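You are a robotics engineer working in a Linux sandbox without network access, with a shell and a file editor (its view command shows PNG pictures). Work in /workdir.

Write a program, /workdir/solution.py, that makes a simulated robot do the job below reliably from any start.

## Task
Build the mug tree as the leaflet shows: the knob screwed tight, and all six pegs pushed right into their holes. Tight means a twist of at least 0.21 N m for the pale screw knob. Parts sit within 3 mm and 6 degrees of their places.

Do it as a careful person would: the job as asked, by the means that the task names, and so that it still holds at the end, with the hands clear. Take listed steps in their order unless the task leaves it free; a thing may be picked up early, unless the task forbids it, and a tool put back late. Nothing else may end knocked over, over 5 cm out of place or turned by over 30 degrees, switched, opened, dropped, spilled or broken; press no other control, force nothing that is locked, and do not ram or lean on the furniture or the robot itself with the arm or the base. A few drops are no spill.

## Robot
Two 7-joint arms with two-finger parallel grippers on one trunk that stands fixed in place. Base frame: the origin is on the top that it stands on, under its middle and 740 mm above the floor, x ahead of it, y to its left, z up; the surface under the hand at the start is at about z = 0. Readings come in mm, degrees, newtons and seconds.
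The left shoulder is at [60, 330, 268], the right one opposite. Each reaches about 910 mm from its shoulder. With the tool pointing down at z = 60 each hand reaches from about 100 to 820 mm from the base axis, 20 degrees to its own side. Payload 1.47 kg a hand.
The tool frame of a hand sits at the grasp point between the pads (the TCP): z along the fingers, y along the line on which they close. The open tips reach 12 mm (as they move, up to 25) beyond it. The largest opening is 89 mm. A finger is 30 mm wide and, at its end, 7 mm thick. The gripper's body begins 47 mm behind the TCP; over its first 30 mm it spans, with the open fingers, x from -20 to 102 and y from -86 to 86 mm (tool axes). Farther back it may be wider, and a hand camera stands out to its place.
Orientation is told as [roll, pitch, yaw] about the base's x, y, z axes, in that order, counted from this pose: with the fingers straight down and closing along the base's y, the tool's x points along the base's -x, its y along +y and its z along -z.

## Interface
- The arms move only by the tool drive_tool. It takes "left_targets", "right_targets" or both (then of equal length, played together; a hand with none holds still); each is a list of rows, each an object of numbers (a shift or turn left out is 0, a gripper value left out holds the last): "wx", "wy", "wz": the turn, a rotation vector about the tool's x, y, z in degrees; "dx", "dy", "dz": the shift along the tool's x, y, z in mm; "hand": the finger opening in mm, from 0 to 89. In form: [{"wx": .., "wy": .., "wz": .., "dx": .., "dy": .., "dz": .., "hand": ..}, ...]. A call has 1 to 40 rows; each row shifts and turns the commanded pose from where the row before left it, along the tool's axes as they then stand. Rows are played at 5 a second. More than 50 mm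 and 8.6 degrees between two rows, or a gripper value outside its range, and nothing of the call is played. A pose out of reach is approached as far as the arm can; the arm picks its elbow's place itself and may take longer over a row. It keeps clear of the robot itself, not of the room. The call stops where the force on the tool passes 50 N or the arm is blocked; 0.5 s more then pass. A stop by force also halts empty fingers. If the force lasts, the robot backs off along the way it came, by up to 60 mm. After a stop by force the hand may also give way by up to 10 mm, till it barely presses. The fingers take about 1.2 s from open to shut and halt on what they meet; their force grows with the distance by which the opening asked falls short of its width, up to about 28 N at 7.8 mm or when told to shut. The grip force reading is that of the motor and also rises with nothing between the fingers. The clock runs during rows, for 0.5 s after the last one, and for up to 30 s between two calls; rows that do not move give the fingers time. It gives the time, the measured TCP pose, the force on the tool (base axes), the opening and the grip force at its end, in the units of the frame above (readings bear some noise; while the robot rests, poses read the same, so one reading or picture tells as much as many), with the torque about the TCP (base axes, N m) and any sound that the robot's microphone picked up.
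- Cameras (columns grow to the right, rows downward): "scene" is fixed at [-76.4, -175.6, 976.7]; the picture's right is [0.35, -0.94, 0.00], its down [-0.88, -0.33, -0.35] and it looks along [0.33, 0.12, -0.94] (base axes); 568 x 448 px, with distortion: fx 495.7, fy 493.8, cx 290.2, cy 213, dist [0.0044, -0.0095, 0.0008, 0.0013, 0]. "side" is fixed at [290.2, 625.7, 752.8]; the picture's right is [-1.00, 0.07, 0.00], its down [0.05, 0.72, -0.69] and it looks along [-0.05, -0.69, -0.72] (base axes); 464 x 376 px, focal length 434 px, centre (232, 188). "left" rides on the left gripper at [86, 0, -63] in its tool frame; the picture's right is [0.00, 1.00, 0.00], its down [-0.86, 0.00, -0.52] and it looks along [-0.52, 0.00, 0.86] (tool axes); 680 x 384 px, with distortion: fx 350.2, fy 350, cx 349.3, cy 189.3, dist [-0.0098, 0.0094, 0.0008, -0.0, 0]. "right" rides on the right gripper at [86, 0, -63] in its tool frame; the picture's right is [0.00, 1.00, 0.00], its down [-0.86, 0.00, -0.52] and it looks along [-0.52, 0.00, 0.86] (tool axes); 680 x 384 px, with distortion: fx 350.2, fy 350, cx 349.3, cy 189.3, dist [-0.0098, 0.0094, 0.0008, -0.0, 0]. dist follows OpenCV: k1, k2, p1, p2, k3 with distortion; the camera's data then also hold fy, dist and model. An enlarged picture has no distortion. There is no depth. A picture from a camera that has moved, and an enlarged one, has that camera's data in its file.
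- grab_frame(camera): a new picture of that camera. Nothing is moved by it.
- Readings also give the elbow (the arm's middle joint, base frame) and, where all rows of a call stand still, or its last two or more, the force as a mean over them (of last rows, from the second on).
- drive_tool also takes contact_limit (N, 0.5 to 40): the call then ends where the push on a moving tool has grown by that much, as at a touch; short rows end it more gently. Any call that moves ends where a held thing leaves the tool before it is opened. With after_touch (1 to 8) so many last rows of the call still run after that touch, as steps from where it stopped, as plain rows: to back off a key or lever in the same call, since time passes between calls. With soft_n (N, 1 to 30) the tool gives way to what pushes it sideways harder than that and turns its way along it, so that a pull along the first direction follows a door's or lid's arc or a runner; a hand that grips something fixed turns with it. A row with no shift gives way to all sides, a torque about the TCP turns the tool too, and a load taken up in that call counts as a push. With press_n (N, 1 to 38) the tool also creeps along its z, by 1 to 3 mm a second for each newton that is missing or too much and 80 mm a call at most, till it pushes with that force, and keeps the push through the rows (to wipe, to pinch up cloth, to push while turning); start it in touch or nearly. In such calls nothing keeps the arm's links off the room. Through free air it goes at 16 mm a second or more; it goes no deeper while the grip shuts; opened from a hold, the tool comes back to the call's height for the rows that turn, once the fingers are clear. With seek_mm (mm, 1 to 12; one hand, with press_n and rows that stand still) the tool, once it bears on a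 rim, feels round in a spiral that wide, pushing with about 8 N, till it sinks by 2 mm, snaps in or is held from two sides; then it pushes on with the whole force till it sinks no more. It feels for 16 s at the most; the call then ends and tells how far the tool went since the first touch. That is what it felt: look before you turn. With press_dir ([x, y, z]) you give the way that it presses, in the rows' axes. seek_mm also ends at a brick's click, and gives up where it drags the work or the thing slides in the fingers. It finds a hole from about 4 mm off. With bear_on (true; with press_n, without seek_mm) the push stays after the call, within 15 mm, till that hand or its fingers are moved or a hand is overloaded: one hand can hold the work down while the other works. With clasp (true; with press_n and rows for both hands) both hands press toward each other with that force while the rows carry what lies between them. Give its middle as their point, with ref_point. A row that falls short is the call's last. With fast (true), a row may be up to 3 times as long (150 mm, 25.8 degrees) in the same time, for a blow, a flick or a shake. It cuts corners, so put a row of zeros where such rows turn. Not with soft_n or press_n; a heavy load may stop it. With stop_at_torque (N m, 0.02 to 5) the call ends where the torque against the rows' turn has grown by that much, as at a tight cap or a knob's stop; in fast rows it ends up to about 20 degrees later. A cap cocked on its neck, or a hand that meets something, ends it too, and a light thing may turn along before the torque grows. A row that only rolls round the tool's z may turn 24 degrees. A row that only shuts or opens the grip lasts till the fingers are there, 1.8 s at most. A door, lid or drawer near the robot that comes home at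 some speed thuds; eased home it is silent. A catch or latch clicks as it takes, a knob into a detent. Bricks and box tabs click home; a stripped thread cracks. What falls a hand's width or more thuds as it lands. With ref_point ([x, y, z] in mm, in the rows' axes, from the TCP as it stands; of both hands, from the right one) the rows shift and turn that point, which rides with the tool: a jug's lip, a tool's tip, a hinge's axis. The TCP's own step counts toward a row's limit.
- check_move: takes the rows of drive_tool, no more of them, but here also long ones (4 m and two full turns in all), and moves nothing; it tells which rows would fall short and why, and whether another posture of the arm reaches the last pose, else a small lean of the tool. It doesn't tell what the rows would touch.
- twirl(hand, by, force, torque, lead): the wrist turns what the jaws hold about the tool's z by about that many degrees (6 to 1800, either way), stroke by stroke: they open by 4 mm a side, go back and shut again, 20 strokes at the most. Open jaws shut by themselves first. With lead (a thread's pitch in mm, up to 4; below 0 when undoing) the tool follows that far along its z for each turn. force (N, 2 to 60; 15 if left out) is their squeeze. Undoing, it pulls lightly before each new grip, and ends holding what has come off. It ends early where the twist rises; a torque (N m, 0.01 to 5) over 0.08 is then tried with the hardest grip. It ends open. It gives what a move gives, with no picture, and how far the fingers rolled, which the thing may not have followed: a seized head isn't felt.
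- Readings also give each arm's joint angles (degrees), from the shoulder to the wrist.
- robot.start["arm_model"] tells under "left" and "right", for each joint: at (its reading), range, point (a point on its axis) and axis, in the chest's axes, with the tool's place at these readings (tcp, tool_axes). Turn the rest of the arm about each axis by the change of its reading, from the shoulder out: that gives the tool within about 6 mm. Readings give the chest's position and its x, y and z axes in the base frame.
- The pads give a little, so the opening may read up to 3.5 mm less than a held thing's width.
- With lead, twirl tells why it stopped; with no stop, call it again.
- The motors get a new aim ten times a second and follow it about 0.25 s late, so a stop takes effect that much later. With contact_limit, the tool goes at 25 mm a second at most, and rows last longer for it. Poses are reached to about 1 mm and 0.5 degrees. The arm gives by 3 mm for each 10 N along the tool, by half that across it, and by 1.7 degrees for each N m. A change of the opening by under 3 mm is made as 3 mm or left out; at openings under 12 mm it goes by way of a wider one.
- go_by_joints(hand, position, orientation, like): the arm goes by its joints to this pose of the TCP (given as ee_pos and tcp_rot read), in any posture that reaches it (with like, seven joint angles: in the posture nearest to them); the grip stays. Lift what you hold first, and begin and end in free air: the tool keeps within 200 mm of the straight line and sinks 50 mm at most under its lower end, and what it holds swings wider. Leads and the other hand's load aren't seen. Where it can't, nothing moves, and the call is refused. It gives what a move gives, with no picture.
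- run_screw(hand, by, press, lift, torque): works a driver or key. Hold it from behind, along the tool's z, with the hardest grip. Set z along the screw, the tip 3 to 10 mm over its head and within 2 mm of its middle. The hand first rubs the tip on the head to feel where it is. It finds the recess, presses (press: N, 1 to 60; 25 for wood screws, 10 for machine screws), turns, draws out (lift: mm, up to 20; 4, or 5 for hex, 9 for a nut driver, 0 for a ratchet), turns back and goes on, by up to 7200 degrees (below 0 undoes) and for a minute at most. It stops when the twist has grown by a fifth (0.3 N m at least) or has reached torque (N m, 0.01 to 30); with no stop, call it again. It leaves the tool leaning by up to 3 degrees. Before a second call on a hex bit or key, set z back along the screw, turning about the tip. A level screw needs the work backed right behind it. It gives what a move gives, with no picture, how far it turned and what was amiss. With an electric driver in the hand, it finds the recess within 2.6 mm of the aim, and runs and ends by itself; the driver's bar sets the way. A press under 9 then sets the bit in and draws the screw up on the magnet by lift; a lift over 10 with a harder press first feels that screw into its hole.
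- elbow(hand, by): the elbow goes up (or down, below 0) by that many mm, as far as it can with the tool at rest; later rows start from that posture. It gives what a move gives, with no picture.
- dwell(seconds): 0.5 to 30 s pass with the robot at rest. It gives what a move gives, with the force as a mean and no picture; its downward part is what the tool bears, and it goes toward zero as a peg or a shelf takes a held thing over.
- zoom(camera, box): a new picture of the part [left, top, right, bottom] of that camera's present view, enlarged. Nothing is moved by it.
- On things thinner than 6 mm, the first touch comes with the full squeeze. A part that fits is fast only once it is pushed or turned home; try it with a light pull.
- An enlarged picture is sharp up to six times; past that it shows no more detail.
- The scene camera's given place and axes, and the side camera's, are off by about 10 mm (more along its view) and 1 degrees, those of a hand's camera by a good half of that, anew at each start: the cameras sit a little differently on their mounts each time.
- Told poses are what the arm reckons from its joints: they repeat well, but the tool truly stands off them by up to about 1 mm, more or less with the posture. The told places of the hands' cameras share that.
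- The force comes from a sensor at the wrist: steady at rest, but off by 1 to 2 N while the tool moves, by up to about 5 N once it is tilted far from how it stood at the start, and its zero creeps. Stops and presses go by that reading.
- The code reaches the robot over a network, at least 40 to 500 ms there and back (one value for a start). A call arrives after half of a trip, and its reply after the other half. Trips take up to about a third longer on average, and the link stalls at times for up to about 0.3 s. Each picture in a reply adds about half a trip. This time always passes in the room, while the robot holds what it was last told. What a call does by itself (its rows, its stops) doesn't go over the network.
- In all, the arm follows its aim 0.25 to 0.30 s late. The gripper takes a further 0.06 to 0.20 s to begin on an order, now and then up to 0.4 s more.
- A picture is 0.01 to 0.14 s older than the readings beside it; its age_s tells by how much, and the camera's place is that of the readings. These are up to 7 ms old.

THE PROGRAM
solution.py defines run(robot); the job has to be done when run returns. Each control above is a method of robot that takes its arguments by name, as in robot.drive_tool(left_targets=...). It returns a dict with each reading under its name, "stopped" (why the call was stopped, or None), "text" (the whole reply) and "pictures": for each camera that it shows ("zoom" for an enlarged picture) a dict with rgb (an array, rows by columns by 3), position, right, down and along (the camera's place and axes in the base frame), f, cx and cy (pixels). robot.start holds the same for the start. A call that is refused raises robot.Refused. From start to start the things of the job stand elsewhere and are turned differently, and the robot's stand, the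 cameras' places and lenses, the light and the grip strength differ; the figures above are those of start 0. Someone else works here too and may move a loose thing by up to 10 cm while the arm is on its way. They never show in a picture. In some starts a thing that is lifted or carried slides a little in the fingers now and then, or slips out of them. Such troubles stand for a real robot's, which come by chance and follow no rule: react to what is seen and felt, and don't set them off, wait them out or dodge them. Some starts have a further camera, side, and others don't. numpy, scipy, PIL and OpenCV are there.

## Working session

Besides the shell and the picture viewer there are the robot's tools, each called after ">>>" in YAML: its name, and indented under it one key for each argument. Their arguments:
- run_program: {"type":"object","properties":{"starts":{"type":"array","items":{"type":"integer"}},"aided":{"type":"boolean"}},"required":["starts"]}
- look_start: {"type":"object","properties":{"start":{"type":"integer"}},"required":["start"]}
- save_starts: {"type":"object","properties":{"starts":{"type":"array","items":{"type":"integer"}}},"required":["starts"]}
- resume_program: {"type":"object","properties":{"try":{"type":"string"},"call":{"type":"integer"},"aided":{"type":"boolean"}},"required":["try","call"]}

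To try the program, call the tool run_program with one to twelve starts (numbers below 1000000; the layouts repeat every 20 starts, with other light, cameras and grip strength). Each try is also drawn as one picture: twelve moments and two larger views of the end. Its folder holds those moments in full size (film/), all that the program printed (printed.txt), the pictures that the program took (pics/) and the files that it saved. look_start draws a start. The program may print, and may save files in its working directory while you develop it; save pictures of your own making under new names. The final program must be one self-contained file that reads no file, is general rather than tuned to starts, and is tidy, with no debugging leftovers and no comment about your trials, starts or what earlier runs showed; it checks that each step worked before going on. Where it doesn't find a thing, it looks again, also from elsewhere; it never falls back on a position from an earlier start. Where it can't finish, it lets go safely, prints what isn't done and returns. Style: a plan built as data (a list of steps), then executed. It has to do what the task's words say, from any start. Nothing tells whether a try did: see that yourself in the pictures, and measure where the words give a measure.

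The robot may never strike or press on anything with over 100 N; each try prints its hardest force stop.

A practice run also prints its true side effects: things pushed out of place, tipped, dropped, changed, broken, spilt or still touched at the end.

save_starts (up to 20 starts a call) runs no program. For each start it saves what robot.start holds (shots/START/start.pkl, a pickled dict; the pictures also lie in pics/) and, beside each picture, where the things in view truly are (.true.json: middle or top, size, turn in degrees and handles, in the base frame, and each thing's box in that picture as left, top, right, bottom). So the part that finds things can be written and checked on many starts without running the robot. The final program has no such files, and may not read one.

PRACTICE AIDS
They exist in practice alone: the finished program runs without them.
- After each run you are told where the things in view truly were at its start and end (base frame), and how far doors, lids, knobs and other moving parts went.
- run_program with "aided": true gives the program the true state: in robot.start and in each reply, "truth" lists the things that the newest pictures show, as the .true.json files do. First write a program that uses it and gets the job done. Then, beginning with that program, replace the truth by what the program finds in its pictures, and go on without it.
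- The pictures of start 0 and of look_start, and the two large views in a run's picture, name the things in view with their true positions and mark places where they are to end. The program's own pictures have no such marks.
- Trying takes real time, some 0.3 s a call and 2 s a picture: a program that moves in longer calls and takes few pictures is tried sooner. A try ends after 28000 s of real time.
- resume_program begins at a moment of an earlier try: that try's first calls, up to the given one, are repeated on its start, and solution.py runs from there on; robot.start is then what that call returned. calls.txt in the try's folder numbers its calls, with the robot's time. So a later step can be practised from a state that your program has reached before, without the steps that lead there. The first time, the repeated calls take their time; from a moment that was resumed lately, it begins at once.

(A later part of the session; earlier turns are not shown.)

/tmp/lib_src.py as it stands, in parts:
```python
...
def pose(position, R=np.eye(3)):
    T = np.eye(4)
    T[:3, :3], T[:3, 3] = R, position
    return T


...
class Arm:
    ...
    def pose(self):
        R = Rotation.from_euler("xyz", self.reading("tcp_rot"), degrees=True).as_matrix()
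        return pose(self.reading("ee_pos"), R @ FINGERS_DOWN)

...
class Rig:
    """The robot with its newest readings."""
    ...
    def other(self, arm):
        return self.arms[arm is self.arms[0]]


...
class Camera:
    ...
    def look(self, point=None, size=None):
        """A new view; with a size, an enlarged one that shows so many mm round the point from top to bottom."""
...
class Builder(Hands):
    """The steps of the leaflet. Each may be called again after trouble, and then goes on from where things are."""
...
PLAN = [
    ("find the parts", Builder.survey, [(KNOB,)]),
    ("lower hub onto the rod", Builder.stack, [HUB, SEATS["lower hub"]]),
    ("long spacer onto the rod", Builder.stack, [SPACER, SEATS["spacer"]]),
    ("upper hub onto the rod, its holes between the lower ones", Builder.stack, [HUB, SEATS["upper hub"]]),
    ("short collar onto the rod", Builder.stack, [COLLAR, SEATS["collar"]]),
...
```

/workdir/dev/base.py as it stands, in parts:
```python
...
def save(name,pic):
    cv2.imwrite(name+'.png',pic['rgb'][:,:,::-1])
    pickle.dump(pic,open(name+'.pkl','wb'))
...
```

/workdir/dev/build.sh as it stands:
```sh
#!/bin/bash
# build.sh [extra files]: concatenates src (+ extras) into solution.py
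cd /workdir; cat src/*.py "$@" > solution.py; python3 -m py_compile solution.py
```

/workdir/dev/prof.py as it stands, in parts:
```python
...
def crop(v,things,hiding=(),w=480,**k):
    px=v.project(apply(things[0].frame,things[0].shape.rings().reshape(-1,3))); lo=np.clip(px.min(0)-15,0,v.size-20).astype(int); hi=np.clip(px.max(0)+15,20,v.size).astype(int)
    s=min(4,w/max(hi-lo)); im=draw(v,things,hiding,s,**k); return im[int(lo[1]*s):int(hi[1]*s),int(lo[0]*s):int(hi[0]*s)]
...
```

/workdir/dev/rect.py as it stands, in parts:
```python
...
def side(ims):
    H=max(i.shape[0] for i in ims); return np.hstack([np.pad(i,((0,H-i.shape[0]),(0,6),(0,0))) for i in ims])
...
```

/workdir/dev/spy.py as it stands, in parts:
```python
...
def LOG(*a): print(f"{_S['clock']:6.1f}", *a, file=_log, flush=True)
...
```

>>> run_program:
  starts: [207,214,200,205,203,208,211,213,216,217,218,219]

```text
start 207: the program ran to its end; ended at 1038 s after 523 calls; force stops 0; side effects: none; picture: runs/027_start207/film.png
truly, at the start (base frame, mm): mug tree foot middle [335.0, 282.0, 141.0], turned -89.0 degrees; pale peg hub middle [237.0, 510.0, 25.0], turned 17.0 degrees; dark mug peg middle [272.0, 111.0, 56.0], turned 59.0 degrees; dark mug peg middle [247.0, 70.0, 56.0], turned 59.0 degrees; dark mug peg middle [221.0, 29.0, 56.0], turned 59.0 degrees; pale peg hub middle [176.0, 325.0, 25.0], turned -7.0 degrees; dark mug peg middle [313.0, 86.0, 56.0], turned 59.0 degrees; dark mug peg middle [287.0, 45.0, 56.0], turned 59.0 degrees; dark mug peg middle [262.0, 4.0, 56.0], turned 59.0 degrees; long red spacer middle [451.0, 220.0, 26.0], turned -126.0 degrees; short red collar middle [331.0, 473.0, 10.0], turned 45.0 degrees; pale screw knob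 middle [423.0, 158.0, 24.0], turned 103.0 degrees; round mallet middle [595.0, -240.0, 120.0], turned 90.0 degrees; mug tree leaflet middle [599.0, 540.0, 133.0], turned -85.0 degrees
truly, at the end (base frame, mm): mug tree foot middle [344.0, 282.0, 141.0], turned 155.0 degrees; pale peg hub middle [344.0, 283.0, 123.0], turned -37.0 degrees; dark mug peg middle [305.0, 312.0, 245.0], turned -134.0 degrees; dark mug peg middle [338.0, 234.0, 246.0], turned 71.0 degrees; dark mug peg middle [383.0, 253.0, 143.0], turned 46.0 degrees; pale peg hub middle [344.0, 282.0, 225.0], turned -98.0 degrees; dark mug peg middle [350.0, 332.0, 143.0], turned -180.0 degrees; dark mug peg middle [390.0, 301.0, 245.0], turned -176.0 degrees; dark mug peg middle [299.0, 263.0, 143.0], turned -110.0 degrees; long red spacer middle [344.0, 282.0, 174.0], turned 158.0 degrees; short red collar middle [344.0, 283.0, 260.0], turned -110.0 degrees; pale screw knob middle [344.0, 282.0, 294.0], turned -44.0 degrees
upper hub onto the rod, its holes between the lower ones: something is in the way to the hub
The knob is tightened to 0.40 N m.
lower peg 1: the right arm finds no way
The mug tree is built.

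start 214: the program ran to its end; ended at 971 s after 501 calls; force stops 0; side effects: none; picture: runs/027_start214/film.png
truly, at the start (base frame, mm): mug tree foot middle [162.0, 155.0, 141.0], turned -22.0 degrees; pale peg hub middle [490.0, 260.0, 25.0], turned -59.0 degrees; dark mug peg middle [189.0, -42.0, 56.0], turned 49.0 degrees; dark mug peg middle [157.0, -78.0, 56.0], turned 49.0 degrees; dark mug peg middle [126.0, -114.0, 56.0], turned 49.0 degrees; pale peg hub middle [276.0, 431.0, 25.0], turned -98.0 degrees; dark mug peg middle [225.0, -73.0, 56.0], turned 49.0 degrees; dark mug peg middle [194.0, -109.0, 56.0], turned 49.0 degrees; dark mug peg middle [162.0, -146.0, 56.0], turned 49.0 degrees; long red spacer middle [382.0, 29.0, 26.0], turned -58.0 degrees; short red collar middle [342.0, -32.0, 10.0], turned -23.0 degrees; pale screw knob middle [340.0, -133.0, 16.0], turned -4.0 degrees; peg block middle [176.0, -94.0, 14.0], turned -131.0 degrees; mug tree leaflet middle [686.0, 101.0, 133.0], turned -138.0 degrees
truly, at the end (base frame, mm): mug tree foot middle [181.0, 123.0, 141.0], turned -109.0 degrees; pale peg hub middle [181.0, 122.0, 123.0], turned -26.0 degrees; dark mug peg middle [226.0, 101.0, 143.0], turned 57.0 degrees; dark mug peg middle [223.0, 149.0, 245.0], turned 129.0 degrees; dark mug peg middle [137.0, 145.0, 245.0], turned -45.0 degrees; pale peg hub middle [181.0, 123.0, 225.0], turned 153.0 degrees; dark mug peg middle [140.0, 95.0, 143.0], turned -13.0 degrees; dark mug peg middle [178.0, 172.0, 143.0], turned -133.0 degrees; dark mug peg middle [183.0, 73.0, 245.0], turned 75.0 degrees; long red spacer middle [181.0, 123.0, 174.0], turned 137.0 degrees; short red collar middle [181.0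, 122.0, 260.0], turned -69.0 degrees; pale screw knob middle [181.0, 123.0, 294.0], turned -2.0 degrees; round mallet middle [110.0, -520.0, 120.0], turned 45.0 degrees
The knob is tightened to 0.49 N m.
The mug tree is built.

start 200: the program ran to its end; ended at 811 s after 509 calls; force stops 0; side effects: none; picture: runs/027_start200/film.png
truly, at the start (base frame, mm): mug tree foot middle [268.0, -29.0, 141.0], turned -87.0 degrees; pale peg hub middle [356.0, 112.0, 25.0], turned -93.0 degrees; dark mug peg middle [196.0, -177.0, 56.0], turned 77.0 degrees; dark mug peg middle [185.0, -223.0, 56.0], turned 77.0 degrees; dark mug peg middle [174.0, -270.0, 56.0], turned 77.0 degrees; pale peg hub middle [50.0, 147.0, 25.0], turned -61.0 degrees; dark mug peg middle [242.0, -188.0, 56.0], turned 77.0 degrees; dark mug peg middle [231.0, -235.0, 56.0], turned 77.0 degrees; dark mug peg middle [220.0, -281.0, 56.0], turned 77.0 degrees; long red spacer middle [286.0, 244.0, 26.0], turned -155.0 degrees; short red collar middle [116.0, -91.0, 10.0], turned -6.0 degrees; pale screw knob middle [414.0, -169.0, 16.0], turned -115.0 degrees; mug tree leaflet middle [531.0, 143.0, 133.0], turned -91.0 degrees; peg block middle [208.0, -229.0, 14.0], turned -103.0 degrees; round mallet middle [545.0, -590.0, 120.0], turned 90.0 degrees
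truly, at the end (base frame, mm): mug tree foot middle [265.0, -38.0, 141.0], turned 27.0 degrees; pale peg hub middle [265.0, -38.0, 123.0], turned -3.0 degrees; dark mug peg middle [238.0, -80.0, 143.0], turned -55.0 degrees; dark mug peg middle [216.0, -35.0, 245.0], turned -71.0 degrees; dark mug peg middle [287.0, -82.0, 245.0], turned 49.0 degrees; pale peg hub middle [265.0, -38.0, 225.0], turned 56.0 degrees; dark mug peg middle [243.0, 6.0, 143.0], turned -110.0 degrees; dark mug peg middle [315.0, -41.0, 143.0], turned 109.0 degrees; dark mug peg middle [292.0, 3.0, 245.0], turned 154.0 degrees; long red spacer middle [265.0, -38.0, 174.0], turned -1.0 degrees; short red collar middle [265.0, -38.0, 260.0], turned 148.0 degrees; pale screw knob middle [265.0, -38.0, 294.0], turned 49.0 degrees; round mallet middle [545.0, -590.0, 120.0], turned 90.0 degrees
The knob is tightened to 0.40 N m.
The mug tree is built.

start 205: the program ran to its end; ended at 856 s after 525 calls; force stops 0; side effects: none; picture: runs/027_start205/film.png
truly, at the start (base frame, mm): mug tree foot middle [291.0, 52.0, 141.0], turned -101.0 degrees; pale peg hub middle [438.0, 333.0, 25.0], turned 162.0 degrees; dark mug peg middle [344.0, -147.0, 56.0], turned 64.0 degrees; dark mug peg middle [323.0, -190.0, 56.0], turned 64.0 degrees; dark mug peg middle [302.0, -233.0, 56.0], turned 64.0 degrees; pale peg hub middle [352.0, 277.0, 25.0], turned -99.0 degrees; dark mug peg middle [387.0, -169.0, 56.0], turned 64.0 degrees; dark mug peg middle [366.0, -212.0, 56.0], turned 64.0 degrees; dark mug peg middle [345.0, -255.0, 56.0], turned 64.0 degrees; long red spacer middle [386.0, 193.0, 26.0], turned -114.0 degrees; short red collar middle [209.0, 413.0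, 10.0], turned 154.0 degrees; pale screw knob middle [451.0, 30.0, 16.0], turned 142.0 degrees; peg block middle [344.0, -201.0, 14.0], turned -116.0 degrees; mug tree leaflet middle [638.0, 365.0, 133.0], turned -83.0 degrees; round mallet middle [645.0, -490.0, 120.0], turned 90.0 degrees
truly, at the end (base frame, mm): mug tree foot middle [297.0, 55.0, 141.0], turned 94.0 degrees; pale peg hub middle [297.0, 55.0, 123.0], turned -26.0 degrees; dark mug peg middle [256.0, 28.0, 143.0], turned -49.0 degrees; dark mug peg middle [338.0, 83.0, 245.0], turned 117.0 degrees; dark mug peg middle [300.0, 6.0, 245.0], turned 10.0 degrees; pale peg hub middle [297.0, 55.0, 225.0], turned 34.0 degrees; dark mug peg middle [293.0, 105.0, 143.0], turned -133.0 degrees; dark mug peg middle [341.0, 34.0, 143.0], turned 107.0 degrees; dark mug peg middle [252.0, 77.0, 245.0], turned -44.0 degrees; long red spacer middle [297.0, 55.0, 174.0], turned 122.0 degrees; short red collar middle [297.0, 55.0, 260.0], turned -91.0 degrees; pale screw knob middle [297.0, 55.0, 294.0], turned 82.0 degrees
short collar onto the rod: the collar rests otherwise than it seemed
short collar onto the rod: the collar rests otherwise than it seemed
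The knob is tightened to 0.39 N m.
The mug tree is built.

start 203: the program ran to its end; ended at 839 s after 505 calls; force stops 0; side effects: none; picture: runs/027_start203/film.png
truly, at the start (base frame, mm): mug tree foot middle [314.0, 0.0, 141.0], turned -102.0 degrees; pale peg hub middle [229.0, -208.0, 25.0], turned 150.0 degrees; dark mug peg middle [324.0, -198.0, 56.0], turned 91.0 degrees; dark mug peg middle [325.0, -246.0, 56.0], turned 91.0 degrees; dark mug peg middle [325.0, -294.0, 56.0], turned 91.0 degrees; pale peg hub middle [293.0, 298.0, 25.0], turned -164.0 degrees; dark mug peg middle [372.0, -198.0, 56.0], turned 91.0 degrees; dark mug peg middle [373.0, -246.0, 56.0], turned 91.0 degrees; dark mug peg middle [373.0, -294.0, 56.0], turned 91.0 degrees; long red spacer middle [225.0, 214.0, 26.0], turned -94.0 degrees; short red collar middle [172.0, 82.0, 10.0], turned -119.0 degrees; pale screw knob middle [504.0, -40.0, 24.0], turned 78.0 degrees; mug tree leaflet middle [541.0, 280.0, 133.0], turned -91.0 degrees; peg block middle [349.0, -246.0, 14.0], turned -89.0 degrees; round mallet middle [595.0, -540.0, 120.0], turned 90.0 degrees
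truly, at the end (base frame, mm): mug tree foot middle [319.0, 0.0, 141.0], turned 54.0 degrees; pale peg hub middle [319.0, 0.0, 225.0], turned -84.0 degrees; dark mug peg middle [280.0, -30.0, 143.0], turned -46.0 degrees; dark mug peg middle [274.0, 20.0, 245.0], turned -107.0 degrees; dark mug peg middle [324.0, -49.0, 246.0], turned 54.0 degrees; pale peg hub middle [319.0, 0.0, 123.0], turned 97.0 degrees; dark mug peg middle [314.0, 49.0, 143.0], turned -130.0 degrees; dark mug peg middle [365.0, -19.0, 143.0], turned 110.0 degrees; dark mug peg middle [359.0, 29.0, 245.0], turned -126.0 degrees; long red spacer middle [319.0, 0.0, 174.0], turned 141.0 degrees; short red collar middle [319.0, 0.0, 260.0], turned 17.0 degrees; pale screw knob middle [319.0, 0.0, 294.0], turned -42.0 degrees; mug tree leaflet middle [541.0, 280.0, 133.0], turned -91.0 degrees; peg block middle [349.0, -246.0, 14.0], turned -89.0 degrees; round mallet middle [595.0, -540.0, 120.0], turned 90.0 degrees
upper hub onto the rod, its holes between the lower ones: the fingers did not close on the hub
The knob is tightened to 0.40 N m.
The mug tree is built.

start 208: the program ran to its end; ended at 812 s after 478 calls; force stops 0; side effects: none; picture: runs/027_start208/film.png
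truly, at the start (base frame, mm): mug tree foot middle [383.0, 56.0, 141.0], turned -93.0 degrees; pale peg hub middle [291.0, 261.0, 25.0], turned -71.0 degrees; dark mug peg middle [337.0, -131.0, 56.0], turned 54.0 degrees; dark mug peg middle [309.0, -170.0, 56.0], turned 54.0 degrees; dark mug peg middle [281.0, -209.0, 56.0], turned 54.0 degrees; pale peg hub middle [187.0, -24.0, 25.0], turned -44.0 degrees; dark mug peg middle [376.0, -159.0, 56.0], turned 54.0 degrees; dark mug peg middle [348.0, -198.0, 56.0], turned 54.0 degrees; dark mug peg middle [320.0, -237.0, 56.0], turned 54.0 degrees; long red spacer middle [448.0, 186.0, 26.0], turned -88.0 degrees; short red collar middle [367.0, 332.0, 10.0], turned 8.0 degrees; pale screw knob middle [458.0, -79.0, 16.0], turned 177.0 degrees; peg block middle [329.0, -184.0, 14.0], turned -126.0 degrees
truly, at the end (base frame, mm): mug tree foot middle [389.0, 52.0, 141.0], turned 162.0 degrees; pale peg hub middle [389.0, 52.0, 123.0], turned 114.0 degrees; dark mug peg middle [360.0, 12.0, 143.0], turned -43.0 degrees; dark mug peg middle [418.0, 93.0, 245.0], turned 138.0 degrees; dark mug peg middle [410.0, 8.0, 246.0], turned 63.0 degrees; pale peg hub middle [389.0, 52.0, 225.0], turned 175.0 degrees; dark mug peg middle [369.0, 97.0, 143.0], turned -134.0 degrees; dark mug peg middle [438.0, 47.0, 143.0], turned 41.0 degrees; dark mug peg middle [340.0, 57.0, 245.0], turned -23.0 degrees; long red spacer middle [389.0, 52.0, 174.0], turned 171.0 degrees; short red collar middle [389.0, 52.0, 260.0], turned -96.0 degrees; pale screw knob middle [389.0, 52.0, 294.0], turned 15.0 degrees; mug tree leaflet middle [629.0, 404.0, 133.0], turned -86.0 degrees
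The knob is tightened to 0.32 N m.
The mug tree is built.

start 211: the program ran to its end; ended at 1096 s after 548 calls; force stops 0; side effects: none; picture: runs/027_start211/film.png
truly, at the start (base frame, mm): mug tree foot middle [194.0, 76.0, 141.0], turned -174.0 degrees; pale peg hub middle [262.0, 265.0, 25.0], turned -18.0 degrees; dark mug peg middle [235.0, -165.0, 56.0], turned 61.0 degrees; dark mug peg middle [211.0, -207.0, 56.0], turned 61.0 degrees; dark mug peg middle [188.0, -249.0, 56.0], turned 61.0 degrees; pale peg hub middle [288.0, 379.0, 25.0], turned -55.0 degrees; dark mug peg middle [277.0, -188.0, 56.0], turned 61.0 degrees; dark mug peg middle [253.0, -230.0, 56.0], turned 61.0 degrees; dark mug peg middle [230.0, -272.0, 56.0], turned 61.0 degrees; long red spacer middle [420.0, -75.0, 26.0], turned -100.0 degrees; short red collar middle [-28.0, 241.0, 10.0], turned -173.0 degrees; pale screw knob middle [259.0, -96.0, 24.0], turned 60.0 degrees; mug tree leaflet middle [498.0, 240.0, 133.0], turned -87.0 degrees; peg block middle [232.0, -219.0, 14.0], turned -119.0 degrees; round mallet middle [545.0, -490.0, 120.0], turned 90.0 degrees
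truly, at the end (base frame, mm): mug tree foot middle [152.0, 99.0, 141.0], turned 108.0 degrees; pale peg hub middle [152.0, 99.0, 123.0], turned -139.0 degrees; dark mug peg middle [199.0, 84.0, 143.0], turned 78.0 degrees; dark mug peg middle [189.0, 132.0, 245.0], turned -56.0 degrees; dark mug peg middle [162.0, 51.0, 245.0], turned 33.0 degrees; pale peg hub middle [152.0, 99.0, 225.0], turned -78.0 degrees; dark mug peg middle [115.0, 67.0, 143.0], turned -6.0 degrees; dark mug peg middle [142.0, 148.0, 144.0], turned -142.0 degrees; dark mug peg middle [105.0, 115.0, 245.0], turned -86.0 degrees; long red spacer middle [152.0, 99.0, 174.0], turned 62.0 degrees; short red collar middle [152.0, 99.0, 260.0], turned -154.0 degrees; pale screw knob middle [152.0, 99.0, 294.0], turned -15.0 degrees; round mallet middle [545.0, -490.0, 120.0], turned 90.0 degrees; mug tree leaflet middle [498.0, 240.0, 133.0], turned -87.0 degrees
knob tight: the knob does not get tight
knob tight: the tree is not where it was
The knob is tightened to 0.39 N m.
The mug tree is built.

start 213: the program ran to its end; ended at 749 s after 452 calls; force stops 0; side effects: none; picture: runs/027_start213/film.png
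truly, at the start (base frame, mm): mug tree foot middle [300.0, 174.0, 141.0], turned -98.0 degrees; pale peg hub middle [519.0, 335.0, 25.0], turned 14.0 degrees; dark mug peg middle [188.0, -31.0, 56.0], turned 67.0 degrees; dark mug peg middle [170.0, -75.0, 56.0], turned 67.0 degrees; dark mug peg middle [151.0, -119.0, 56.0], turned 67.0 degrees; pale peg hub middle [603.0, 269.0, 25.0], turned 91.0 degrees; dark mug peg middle [233.0, -49.0, 56.0], turned 67.0 degrees; dark mug peg middle [214.0, -93.0, 56.0], turned 67.0 degrees; dark mug peg middle [195.0, -138.0, 56.0], turned 67.0 degrees; long red spacer middle [563.0, 194.0, 26.0], turned -14.0 degrees; short red collar middle [422.0, 468.0, 10.0], turned 120.0 degrees; pale screw knob middle [405.0, -8.0, 24.0], turned 71.0 degrees; peg block middle [192.0, -84.0, 14.0], turned -113.0 degrees
truly, at the end (base frame, mm): mug tree foot middle [306.0, 178.0, 141.0], turned 79.0 degrees; pale peg hub middle [306.0, 178.0, 123.0], turned 35.0 degrees; dark mug peg middle [261.0, 199.0, 143.0], turned -122.0 degrees; dark mug peg middle [351.0, 157.0, 245.0], turned -122.0 degrees; dark mug peg middle [265.0, 149.0, 245.0], turned 168.0 degrees; pale peg hub middle [306.0, 178.0, 225.0], turned -25.0 degrees; dark mug peg middle [346.0, 206.0, 143.0], turned -77.0 degrees; dark mug peg middle [310.0, 129.0, 143.0], turned -2.0 degrees; dark mug peg middle [302.0, 227.0, 245.0], turned -67.0 degrees; long red spacer middle [306.0, 178.0, 174.0], turned -136.0 degrees; short red collar middle [306.0, 178.0, 260.0], turned 22.0 degrees; pale screw knob middle [306.0, 178.0, 294.0], turned 36.0 degrees; round mallet middle [180.0, -449.0, 120.0], turned 45.0 degrees
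The knob is tightened to 0.41 N m.
The mug tree is built.

start 216: the program ran to its end; ended at 822 s after 444 calls; force stops 0; side effects: none; picture: runs/027_start216/film.png
truly, at the start (base frame, mm): mug tree foot middle [363.0, 91.0, 141.0], turned 72.0 degrees; pale peg hub middle [184.0, 52.0, 25.0], turned -79.0 degrees; dark mug peg middle [203.0, -148.0, 56.0], turned 123.0 degrees; dark mug peg middle [229.0, -189.0, 56.0], turned 123.0 degrees; dark mug peg middle [255.0, -229.0, 56.0], turned 123.0 degrees; pale peg hub middle [392.0, 324.0, 25.0], turned -119.0 degrees; dark mug peg middle [244.0, -122.0, 56.0], turned 123.0 degrees; dark mug peg middle [270.0, -163.0, 56.0], turned 123.0 degrees; dark mug peg middle [296.0, -203.0, 56.0], turned 123.0 degrees; long red spacer middle [212.0, 172.0, 26.0], turned 20.0 degrees; short red collar middle [299.0, 302.0, 10.0], turned -35.0 degrees; pale screw knob middle [443.0, -64.0, 24.0], turned 70.0 degrees; peg block middle [250.0, -176.0, 14.0], turned -57.0 degrees; mug tree leaflet middle [648.0, 377.0, 133.0], turned -86.0 degrees
truly, at the end (base frame, mm): mug tree foot middle [370.0, 94.0, 141.0], turned 12.0 degrees; pale peg hub middle [370.0, 94.0, 225.0], turned -161.0 degrees; dark mug peg middle [323.0, 78.0, 245.0], turned 116.0 degrees; dark mug peg middle [407.0, 62.0, 245.0], turned 157.0 degrees; dark mug peg middle [361.0, 45.0, 143.0], turned -4.0 degrees; pale peg hub middle [370.0, 94.0, 123.0], turned 139.0 degrees; dark mug peg middle [379.0, 143.0, 245.0], turned -54.0 degrees; dark mug peg middle [417.0, 110.0, 143.0], turned -93.0 degrees; dark mug peg middle [333.0, 127.0, 143.0], turned -153.0 degrees; long red spacer middle [370.0, 94.0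, 174.0], turned -62.0 degrees; short red collar middle [370.0, 94.0, 260.0], turned -156.0 degrees; pale screw knob middle [370.0, 94.0, 294.0], turned -180.0 degrees
The knob is tightened to 0.39 N m.
The mug tree is built.

start 217: the program ran to its end; ended at 1096 s after 585 calls; force stops 0; side effects: none; picture: runs/027_start217/film.png
truly, at the start (base frame, mm): mug tree foot middle [284.0, -99.0, 141.0], turned -4.0 degrees; pale peg hub middle [348.0, 92.0, 25.0], turned 30.0 degrees; dark mug peg middle [364.0, -282.0, 56.0], turned 95.0 degrees; dark mug peg middle [369.0, -329.0, 56.0], turned 95.0 degrees; dark mug peg middle [373.0, -377.0, 56.0], turned 95.0 degrees; pale peg hub middle [195.0, 73.0, 25.0], turned 178.0 degrees; dark mug peg middle [412.0, -277.0, 56.0], turned 95.0 degrees; dark mug peg middle [417.0, -325.0, 56.0], turned 95.0 degrees; dark mug peg middle [421.0, -373.0, 56.0], turned 95.0 degrees; long red spacer middle [208.0, 263.0, 26.0], turned -107.0 degrees; short red collar middle [267.0, 28.0, 10.0], turned 163.0 degrees; pale screw knob middle [445.0, -148.0, 16.0], turned 23.0 degrees; mug tree leaflet middle [624.0, 138.0, 133.0], turned -72.0 degrees; peg block middle [393.0, -327.0, 14.0], turned -85.0 degrees
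truly, at the end (base frame, mm): mug tree foot middle [285.0, -103.0, 141.0], turned -168.0 degrees; pale peg hub middle [285.0, -103.0, 225.0], turned 54.0 degrees; dark mug peg middle [235.0, -97.0, 245.0], turned -89.0 degrees; dark mug peg middle [304.0, -148.0, 245.0], turned 67.0 degrees; dark mug peg middle [256.0, -143.0, 143.0], turned -29.0 degrees; pale peg hub middle [285.0, -103.0, 123.0], turned -6.0 degrees; dark mug peg middle [314.0, -63.0, 245.0], turned -144.0 degrees; dark mug peg middle [334.0, -108.0, 143.0], turned -118.0 degrees; dark mug peg middle [264.0, -58.0, 143.0], turned 2.0 degrees; long red spacer middle [285.0, -103.0, 174.0], turned 108.0 degrees; short red collar middle [284.0, -103.0, 260.0], turned -23.0 degrees; pale screw knob middle [285.0, -103.0, 294.0], turned -177.0 degrees; peg block middle [393.0, -327.0, 14.0], turned -85.0 degrees
lower hub onto the rod: the hub slipped out of the fingers
lower hub onto the rod: the hub rests otherwise than it seemed
upper hub onto the rod, its holes between the lower ones: the hub's holes lie otherwise than it seemed
The knob is tightened to 0.43 N m.
The mug tree is built.

start 218: the program ran to its end; ended at 812 s after 457 calls; force stops 0; side effects: none; picture: runs/027_start218/film.png
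truly, at the start (base frame, mm): mug tree foot middle [281.0, 105.0, 141.0], turned -88.0 degrees; pale peg hub middle [258.0, 386.0, 25.0], turned -87.0 degrees; dark mug peg middle [276.0, -64.0, 56.0], turned 87.0 degrees; dark mug peg middle [273.0, -112.0, 56.0], turned 87.0 degrees; dark mug peg middle [271.0, -160.0, 56.0], turned 87.0 degrees; pale peg hub middle [122.0, 4.0, 25.0], turned 66.0 degrees; dark mug peg middle [323.0, -66.0, 56.0], turned 87.0 degrees; dark mug peg middle [321.0, -114.0, 56.0], turned 87.0 degrees; dark mug peg middle [319.0, -162.0, 56.0], turned 87.0 degrees; long red spacer middle [116.0, 159.0, 26.0], turned 138.0 degrees; short red collar middle [361.0, 225.0, 10.0], turned -178.0 degrees; pale screw knob middle [467.0, 32.0, 24.0], turned 74.0 degrees; mug tree leaflet middle [555.0, 305.0, 133.0], turned -84.0 degrees; peg block middle [297.0, -113.0, 14.0], turned -93.0 degrees
truly, at the end (base frame, mm): mug tree foot middle [287.0, 107.0, 141.0], turned 160.0 degrees; pale peg hub middle [287.0, 107.0, 123.0], turned -135.0 degrees; dark mug peg middle [335.0, 94.0, 143.0], turned 68.0 degrees; dark mug peg middle [240.0, 122.0, 245.0], turned -115.0 degrees; dark mug peg middle [298.0, 58.0, 245.0], turned 120.0 degrees; pale peg hub middle [287.0, 107.0, 225.0], turned -78.0 degrees; dark mug peg middle [252.0, 72.0, 143.0], turned -24.0 degrees; dark mug peg middle [274.0, 154.0, 143.0], turned -143.0 degrees; dark mug peg middle [324.0, 140.0, 245.0], turned 60.0 degrees; long red spacer middle [287.0, 107.0, 174.0], turned 3.0 degrees; short red collar middle [287.0, 107.0, 260.0], turned 85.0 degrees; pale screw knob middle [287.0, 107.0, 294.0], turned -72.0 degrees; mug tree leaflet middle [555.0, 305.0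, 133.0], turned -84.0 degrees; round mallet middle [595.0, -440.0, 120.0], turned 90.0 degrees
The knob is tightened to 0.40 N m.
The mug tree is built.

start 219: the program ran to its end; ended at 763 s after 462 calls; force stops 0; side effects: none; picture: runs/027_start219/film.png
truly, at the start (base frame, mm): mug tree foot middle [232.0, -38.0, 141.0], turned 102.0 degrees; pale peg hub middle [317.0, 231.0, 25.0], turned 9.0 degrees; dark mug peg middle [256.0, -200.0, 56.0], turned 106.0 degrees; dark mug peg middle [269.0, -247.0, 56.0], turned 106.0 degrees; dark mug peg middle [282.0, -293.0, 56.0], turned 106.0 degrees; pale peg hub middle [428.0, -4.0, 25.0], turned -92.0 degrees; dark mug peg middle [302.0, -187.0, 56.0], turned 106.0 degrees; dark mug peg middle [315.0, -234.0, 56.0], turned 106.0 degrees; dark mug peg middle [328.0, -280.0, 56.0], turned 106.0 degrees; long red spacer middle [176.0, 179.0, 26.0], turned 165.0 degrees; short red collar middle [428.0, 264.0, 10.0], turned -48.0 degrees; pale screw knob middle [402.0, -222.0, 24.0], turned 122.0 degrees; round mallet middle [645.0, -590.0, 120.0], turned 90.0 degrees; mug tree leaflet middle [645.0, 201.0, 133.0], turned -82.0 degrees; peg block middle [292.0, -240.0, 14.0], turned -74.0 degrees
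truly, at the end (base frame, mm): mug tree foot middle [232.0, -38.0, 141.0], turned -117.0 degrees; pale peg hub middle [231.0, -39.0, 123.0], turned -122.0 degrees; dark mug peg middle [205.0, -80.0, 144.0], turned -30.0 degrees; dark mug peg middle [254.0, -82.0, 245.0], turned 135.0 degrees; dark mug peg middle [182.0, -36.0, 245.0], turned -85.0 degrees; pale peg hub middle [231.0, -38.0, 225.0], turned 57.0 degrees; dark mug peg middle [208.0, 5.0, 143.0], turned -109.0 degrees; dark mug peg middle [281.0, -40.0, 143.0], turned 131.0 degrees; dark mug peg middle [258.0, 3.0, 246.0], turned -126.0 degrees; long red spacer middle [231.0, -38.0, 174.0], turned -54.0 degrees; short red collar middle [231.0, -38.0, 260.0], turned 34.0 degrees; pale screw knob middle [232.0, -38.0, 294.0], turned -30.0 degrees; peg block middle [292.0, -240.0, 14.0], turned -74.0 degrees
The knob is tightened to 0.38 N m.
The mug tree is built.
```

```bash
cd /workdir; cp solution.py dev/solution_027.py; ls runs/027_start211 runs/027_start211/film; ls runs/027_start211/pics | wc -l; head -3 runs/027_start211/calls.txt; awk '$2>280 && $2<720' runs/027_start211/calls.txt | tr '\n' ';' | sed 's/ s drive_tool//g; s/ s / /g' | cut -c1-3000
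```

```text
runs/027_start211:
calls.txt
film
film.png
pics
printed.txt
solution.py

runs/027_start211/film:
00_0s.png
01_39s.png
02_84s.png
03_124s.png
04_181s.png
05_252s.png
06_393s.png
07_547s.png
08_717s.png
09_840s.png
10_986s.png
11_1096s.png
210
1 0.7 s check_move
2 4.2 s drive_tool
3 6.1 s go_by_joints
154 280.1;155 281.2;156 281.6 grab_frame;157 283.0;158 284.9;159 286.0;160 286.4 grab_frame;161 287.9;162 289.9;163 291.0;164 291.4 grab_frame;165 292.9;166 294.9;167 297.2;168 298.9;169 301.1;170 301.5 zoom;171 302.3 check_move;172 306.5;173 308.1 check_move;174 312.4;175 312.8 grab_frame;176 316.4;177 319.4;178 320.9;179 321.4 grab_frame;180 323.6;181 325.5;182 327.0;183 327.7 check_move;184 331.0;185 331.4 grab_frame;186 332.9;187 334.6;188 335.0 grab_frame;189 337.1;190 338.5;191 339.6;192 341.4;193 350.5;194 351.6;195 352.8;196 353.9;197 355.0;198 356.6;199 357.0 zoom;200 358.4;201 360.0 check_move;202 364.8;203 368.5;204 370.2;205 372.2;206 377.0;207 382.8;208 387.3;209 393.5;210 398.3;211 404.5;212 409.6;213 415.4;214 420.6;215 426.8;216 431.6;217 434.1;218 436.3;219 439.2;220 442.8;221 445.0;222 447.6;223 450.1;224 452.6;225 455.1;226 456.9;227 458.6;228 461.3;229 466.3;230 471.6;231 476.8;232 481.9;233 487.1;234 492.0;235 497.0;236 502.1;237 507.1;238 512.2;239 517.3;240 519.4;241 521.0;242 522.3;243 524.7 dwell;244 526.2;245 527.0 check_move;246 531.1;247 531.7 check_move;248 533.2;249 533.6 zoom;250 534.5 check_move;251 541.5;252 541.9 grab_frame;253 542.6 check_move;254 545.7;255 546.1 grab_frame;256 546.8 check_move;257 549.3;258 549.8 grab_frame;259 550.5 check_move;260 552.2;261 554.2 go_by_joints;262 554.7 check_move;263 557.2;264 557.6 grab_frame;265 558.3 check_move;266 561.5;267 561.9 grab_frame;268 562.5 check_move;269 565.0;270 565.5 grab_frame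;271 569.7 check_move;272 571.4;273 572.0 check_move;274 576.7;275 577.2 zoom;276 578.6;277 581.3;278 581.7 zoom;279 583.2;280 584.8 check_move;281 589.5;282 593.2;283 595.0;284 597.0;285 601.8;286 604.0;287 605.1;288 607.0;289 608.7;290 611.1;291 612.7;292 614.2;293 616.0;294 618.4 dwell;295 620.0;296 620.6 check_move;297 625.3;298 626.0 check_move;299 630.1;300 630.5 zoom;301 631.9;302 634.5;303 637.8;304 638.2 zoom;305 639.6;306 641.5;307 642.9;308 645.4 check_move;309 648.3;310 648.7 grab_frame;311 652.3;312 655.3;313 657.6;314 658.0 grab_frame;315 660.1;316 662.0;317 663.5;318 664.1 check_move;319 666.9;320 667.3 zoom;321 668.5 zoom;322 670.9;323 671.3 zoom;324 672.5 zoom;325 674.3;326 678.4;327 680.7;328 681.8;329 683.3;330 685.0;331 687.0 dwell;332 688.3;333 690.3;334 692.4;335 692.8 zoom;336 695.1 check_move;337 699.0;338 700.8 go_by_joints;339 702.3;340 702.7 zoom;341 704.2;342 706.6 dwell;343 708.6;344 711.9;345 714.0;346 717.4;347 717.8 grab_frame;348 719.5;
```

View /workdir/runs/027_start211/film.png

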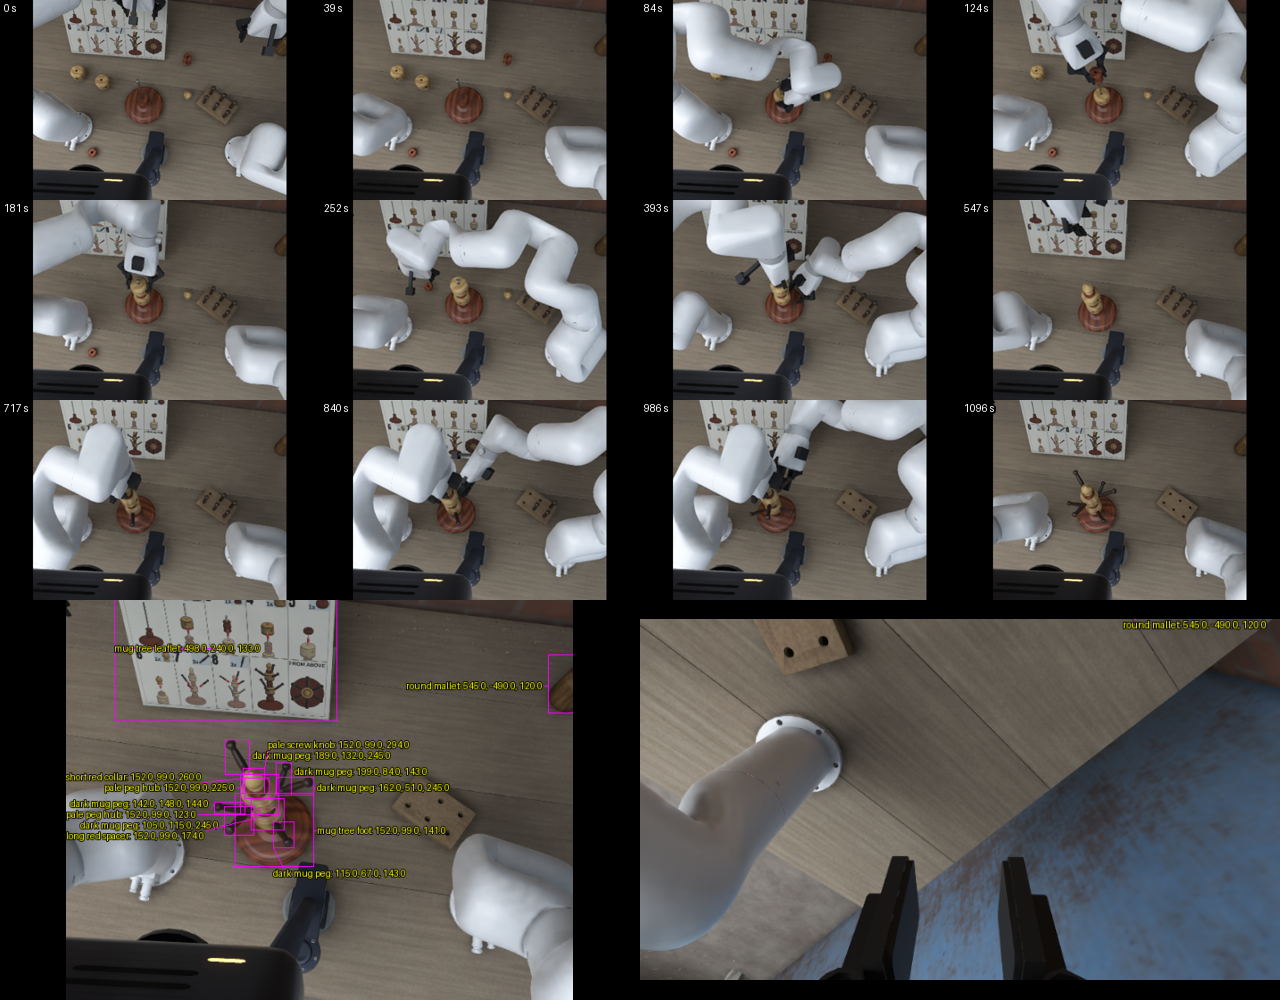

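```bash
cd /workdir && python3 - <<'E'
from PIL import Image
import glob
fs=['runs/027_start211/film/05_252s.png','runs/027_start211/film/06_393s.png','runs/027_start211/film/07_547s.png','runs/027_start211/film/08_717s.png']
W=Image.new('RGB',(1400,1100))
for k,f in enumerate(fs):
    a=Image.open(f).crop((170,90,450,310)).resize((700,550),Image.LANCZOS); W.paste(a,(700*(k%2),550*(k//2)))
W.save('dev/m.png')
E
ls runs/027_start211/pics | grep png | sed -n 35,60p | tr '\n' ' '; for f in runs/02[2-5]_*/log.txt; do echo -n "$(dirname $f | cut -c6-) "; grep -E "twist>roll|press_foot>bear" $f | sed -E 's/.*bear_down.*F(\[[^]]*\]).*/\1/; s/.* tw([-0-9.]+) .*/\1/' | tr '\n' ' '; echo; done
```

```text
188_right.png 192_right.png 196_right.png 203_zoom.png 209_left.png 213_left.png 220_left.png 223_left.png 235_zoom.png 292_zoom.png 295_left.png 298_left.png 302_left.png 308_right.png 311_right.png 314_right.png 320_zoom.png 323_zoom.png 346_zoom.png 350_zoom.png 357_right.png 361_right.png 367_zoom.png 368_zoom.png 370_zoom.png 371_zoom.png 022_start86 [-3.6  0.7 18.5] -0.02 0.18 0.28 0.36 0.44 
022_start87 [-0.6  1.2 14. ] -0.01 0.09 0.33 0.40 
022_start89 
022_start94 [-1.3 -1.9 18. ] -0.00 0.28 0.24 0.37 0.33 0.23 0.19 0.07 0.39 
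022_start96 [-1.6  1.3 18.5] 0.02 0.25 0.33 0.37 0.32 0.20 0.18 0.14 0.30 0.30 
022_start97 [  0.1   3.8  21.1] 0.03 0.24 0.32 0.25 0.15 0.12 0.36 0.45 
022_start98 
022_start99 [  1.2   1.4  20.9] 0.00 0.28 0.35 0.40 
024_start102 [  3.5   1.4  20.2] 0.00 0.26 0.38 0.29 0.12 0.14 0.05 0.28 0.28 0.14 
024_start104 [ 0.6 -2.5 21.3] -0.00 0.24 0.26 0.33 0.36 0.27 0.24 0.17 0.10 0.39 
024_start105 [-0.3  0.1 21.8] 0.00 0.14 0.09 0.20 0.29 0.35 0.33 0.21 0.17 0.12 
024_start106 [-3.7 -0.6 20.5] 0.01 0.33 0.42 
024_start107 [ 0.2 -2.4 16.4] -0.00 0.19 0.26 0.26 0.16 0.11 0.16 0.30 0.40 
024_start108 [  0.9   0.5  16.8] -0.00 0.46 
024_start109 [-0.8 -4.5 18.9] 0.00 0.44 
024_start110 [-2.7  1.4 21.7] -0.00 0.35 0.39 
024_start111 [-1.3 -0.6 18.3] 0.00 0.34 0.40 
024_start113 [-2.9  0.8 24.4] 0.01 0.29 0.44 
024_start114 [-0.1 -4.  22.8] 0.02 0.16 0.37 0.21 0.25 0.25 0.17 0.01 0.21 0.39 
024_start118 [-1.7 -5.1 20.1] -0.05 0.30 0.37 
025_start106 [-1.  -0.9 19. ] 0.01 0.47 
025_start109 [-0.9 -4.7 19.8] 0.00 0.38 0.45 
025_start113 [  0.9   2.4  23. ] -0.00 0.28 0.36 0.33 0.34 0.32 0.23 0.14 0.22 0.42 
025_start123 
```

View /workdir/dev/m.png

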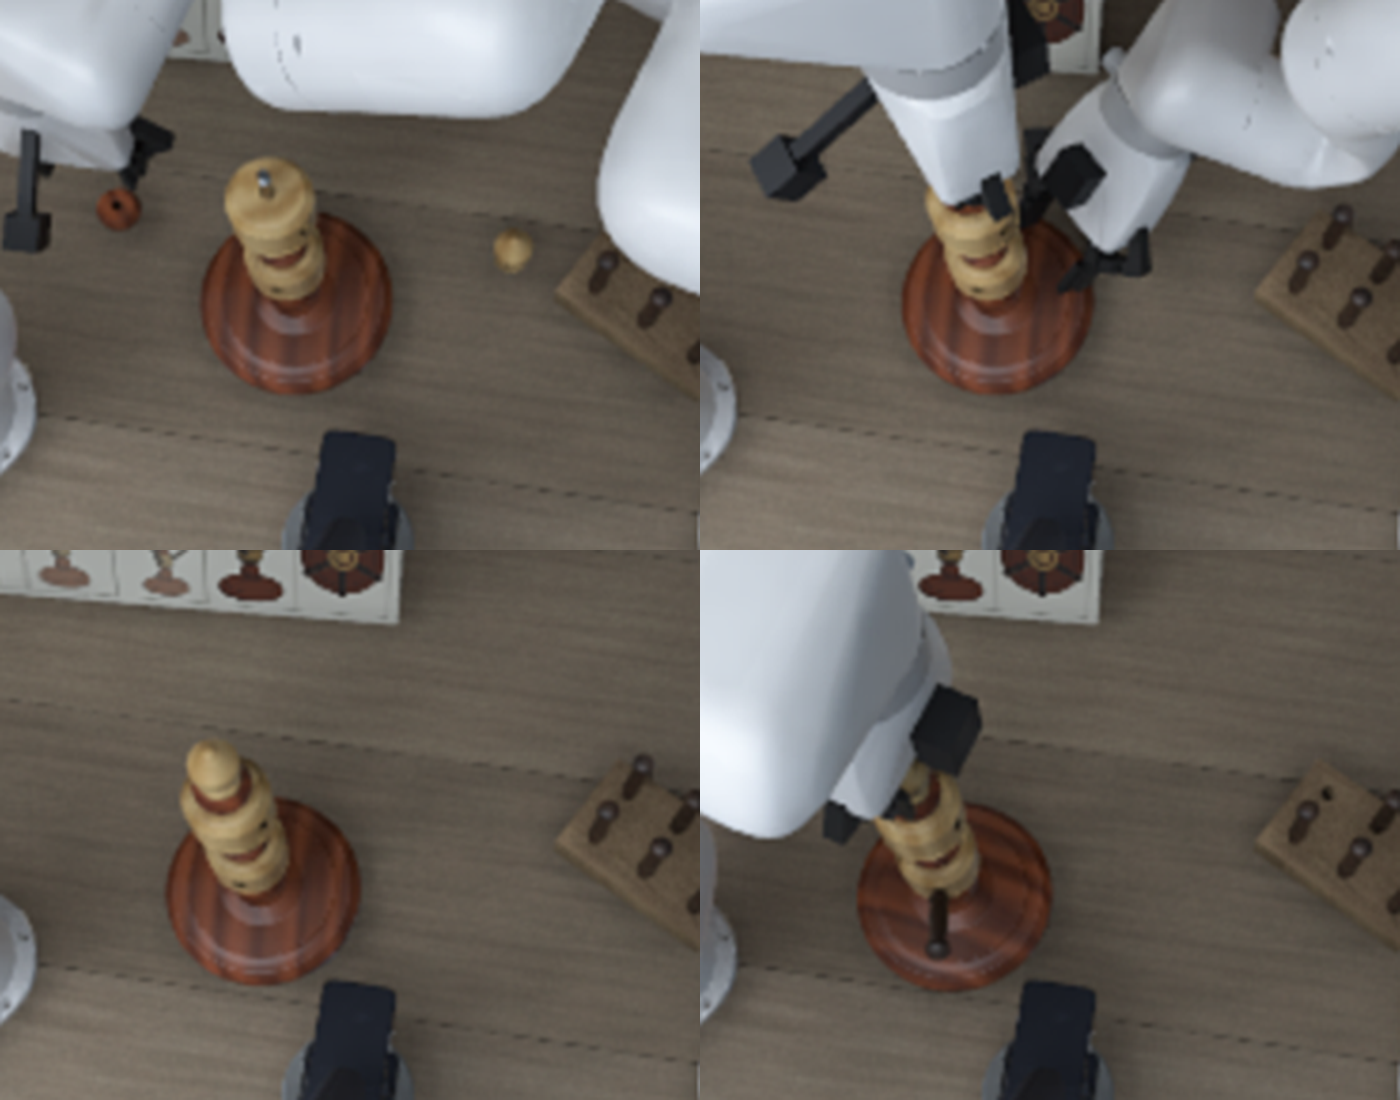

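```bash
cd /workdir && cat > dev/sab4.py <<'E'


# ======== dev: logs both arms while the knob is tightened, and ends after that
_call4 = Rig.call
def call4(self, control, **k):
    r = _call4(self, control, **k)
    for a in self.arms:
        if a.duty == 'pressing' and control == 'drive_tool':
            o = self.other(a)
            LOG('      PRESS', a.side[0], a.pose[:3, 3], 'F', a.force, '| knob hand', o.pose[:3, 3], 'F', o.force, 'tw%.2f' % o.twist, 'o', o.opening)
    return r
Rig.call = call4
_off = Builder.stand_off
def off4(self, arm):
    if arm.duty == 'pressing':
        self.cameras[arm].look(); LOG('TRUE', [(t['name'].split()[-1], t['centre'], t['yaw']) for t in _S['truth'] if 'foot' in t['name']], 'thought', self.bench.foot.place)
    return _off(self, arm)
Builder.stand_off = off4
PLAN[7:-1] = []
E
dev/build.sh dev/spy.py dev/sab4.py
```

```text
(no output)
```

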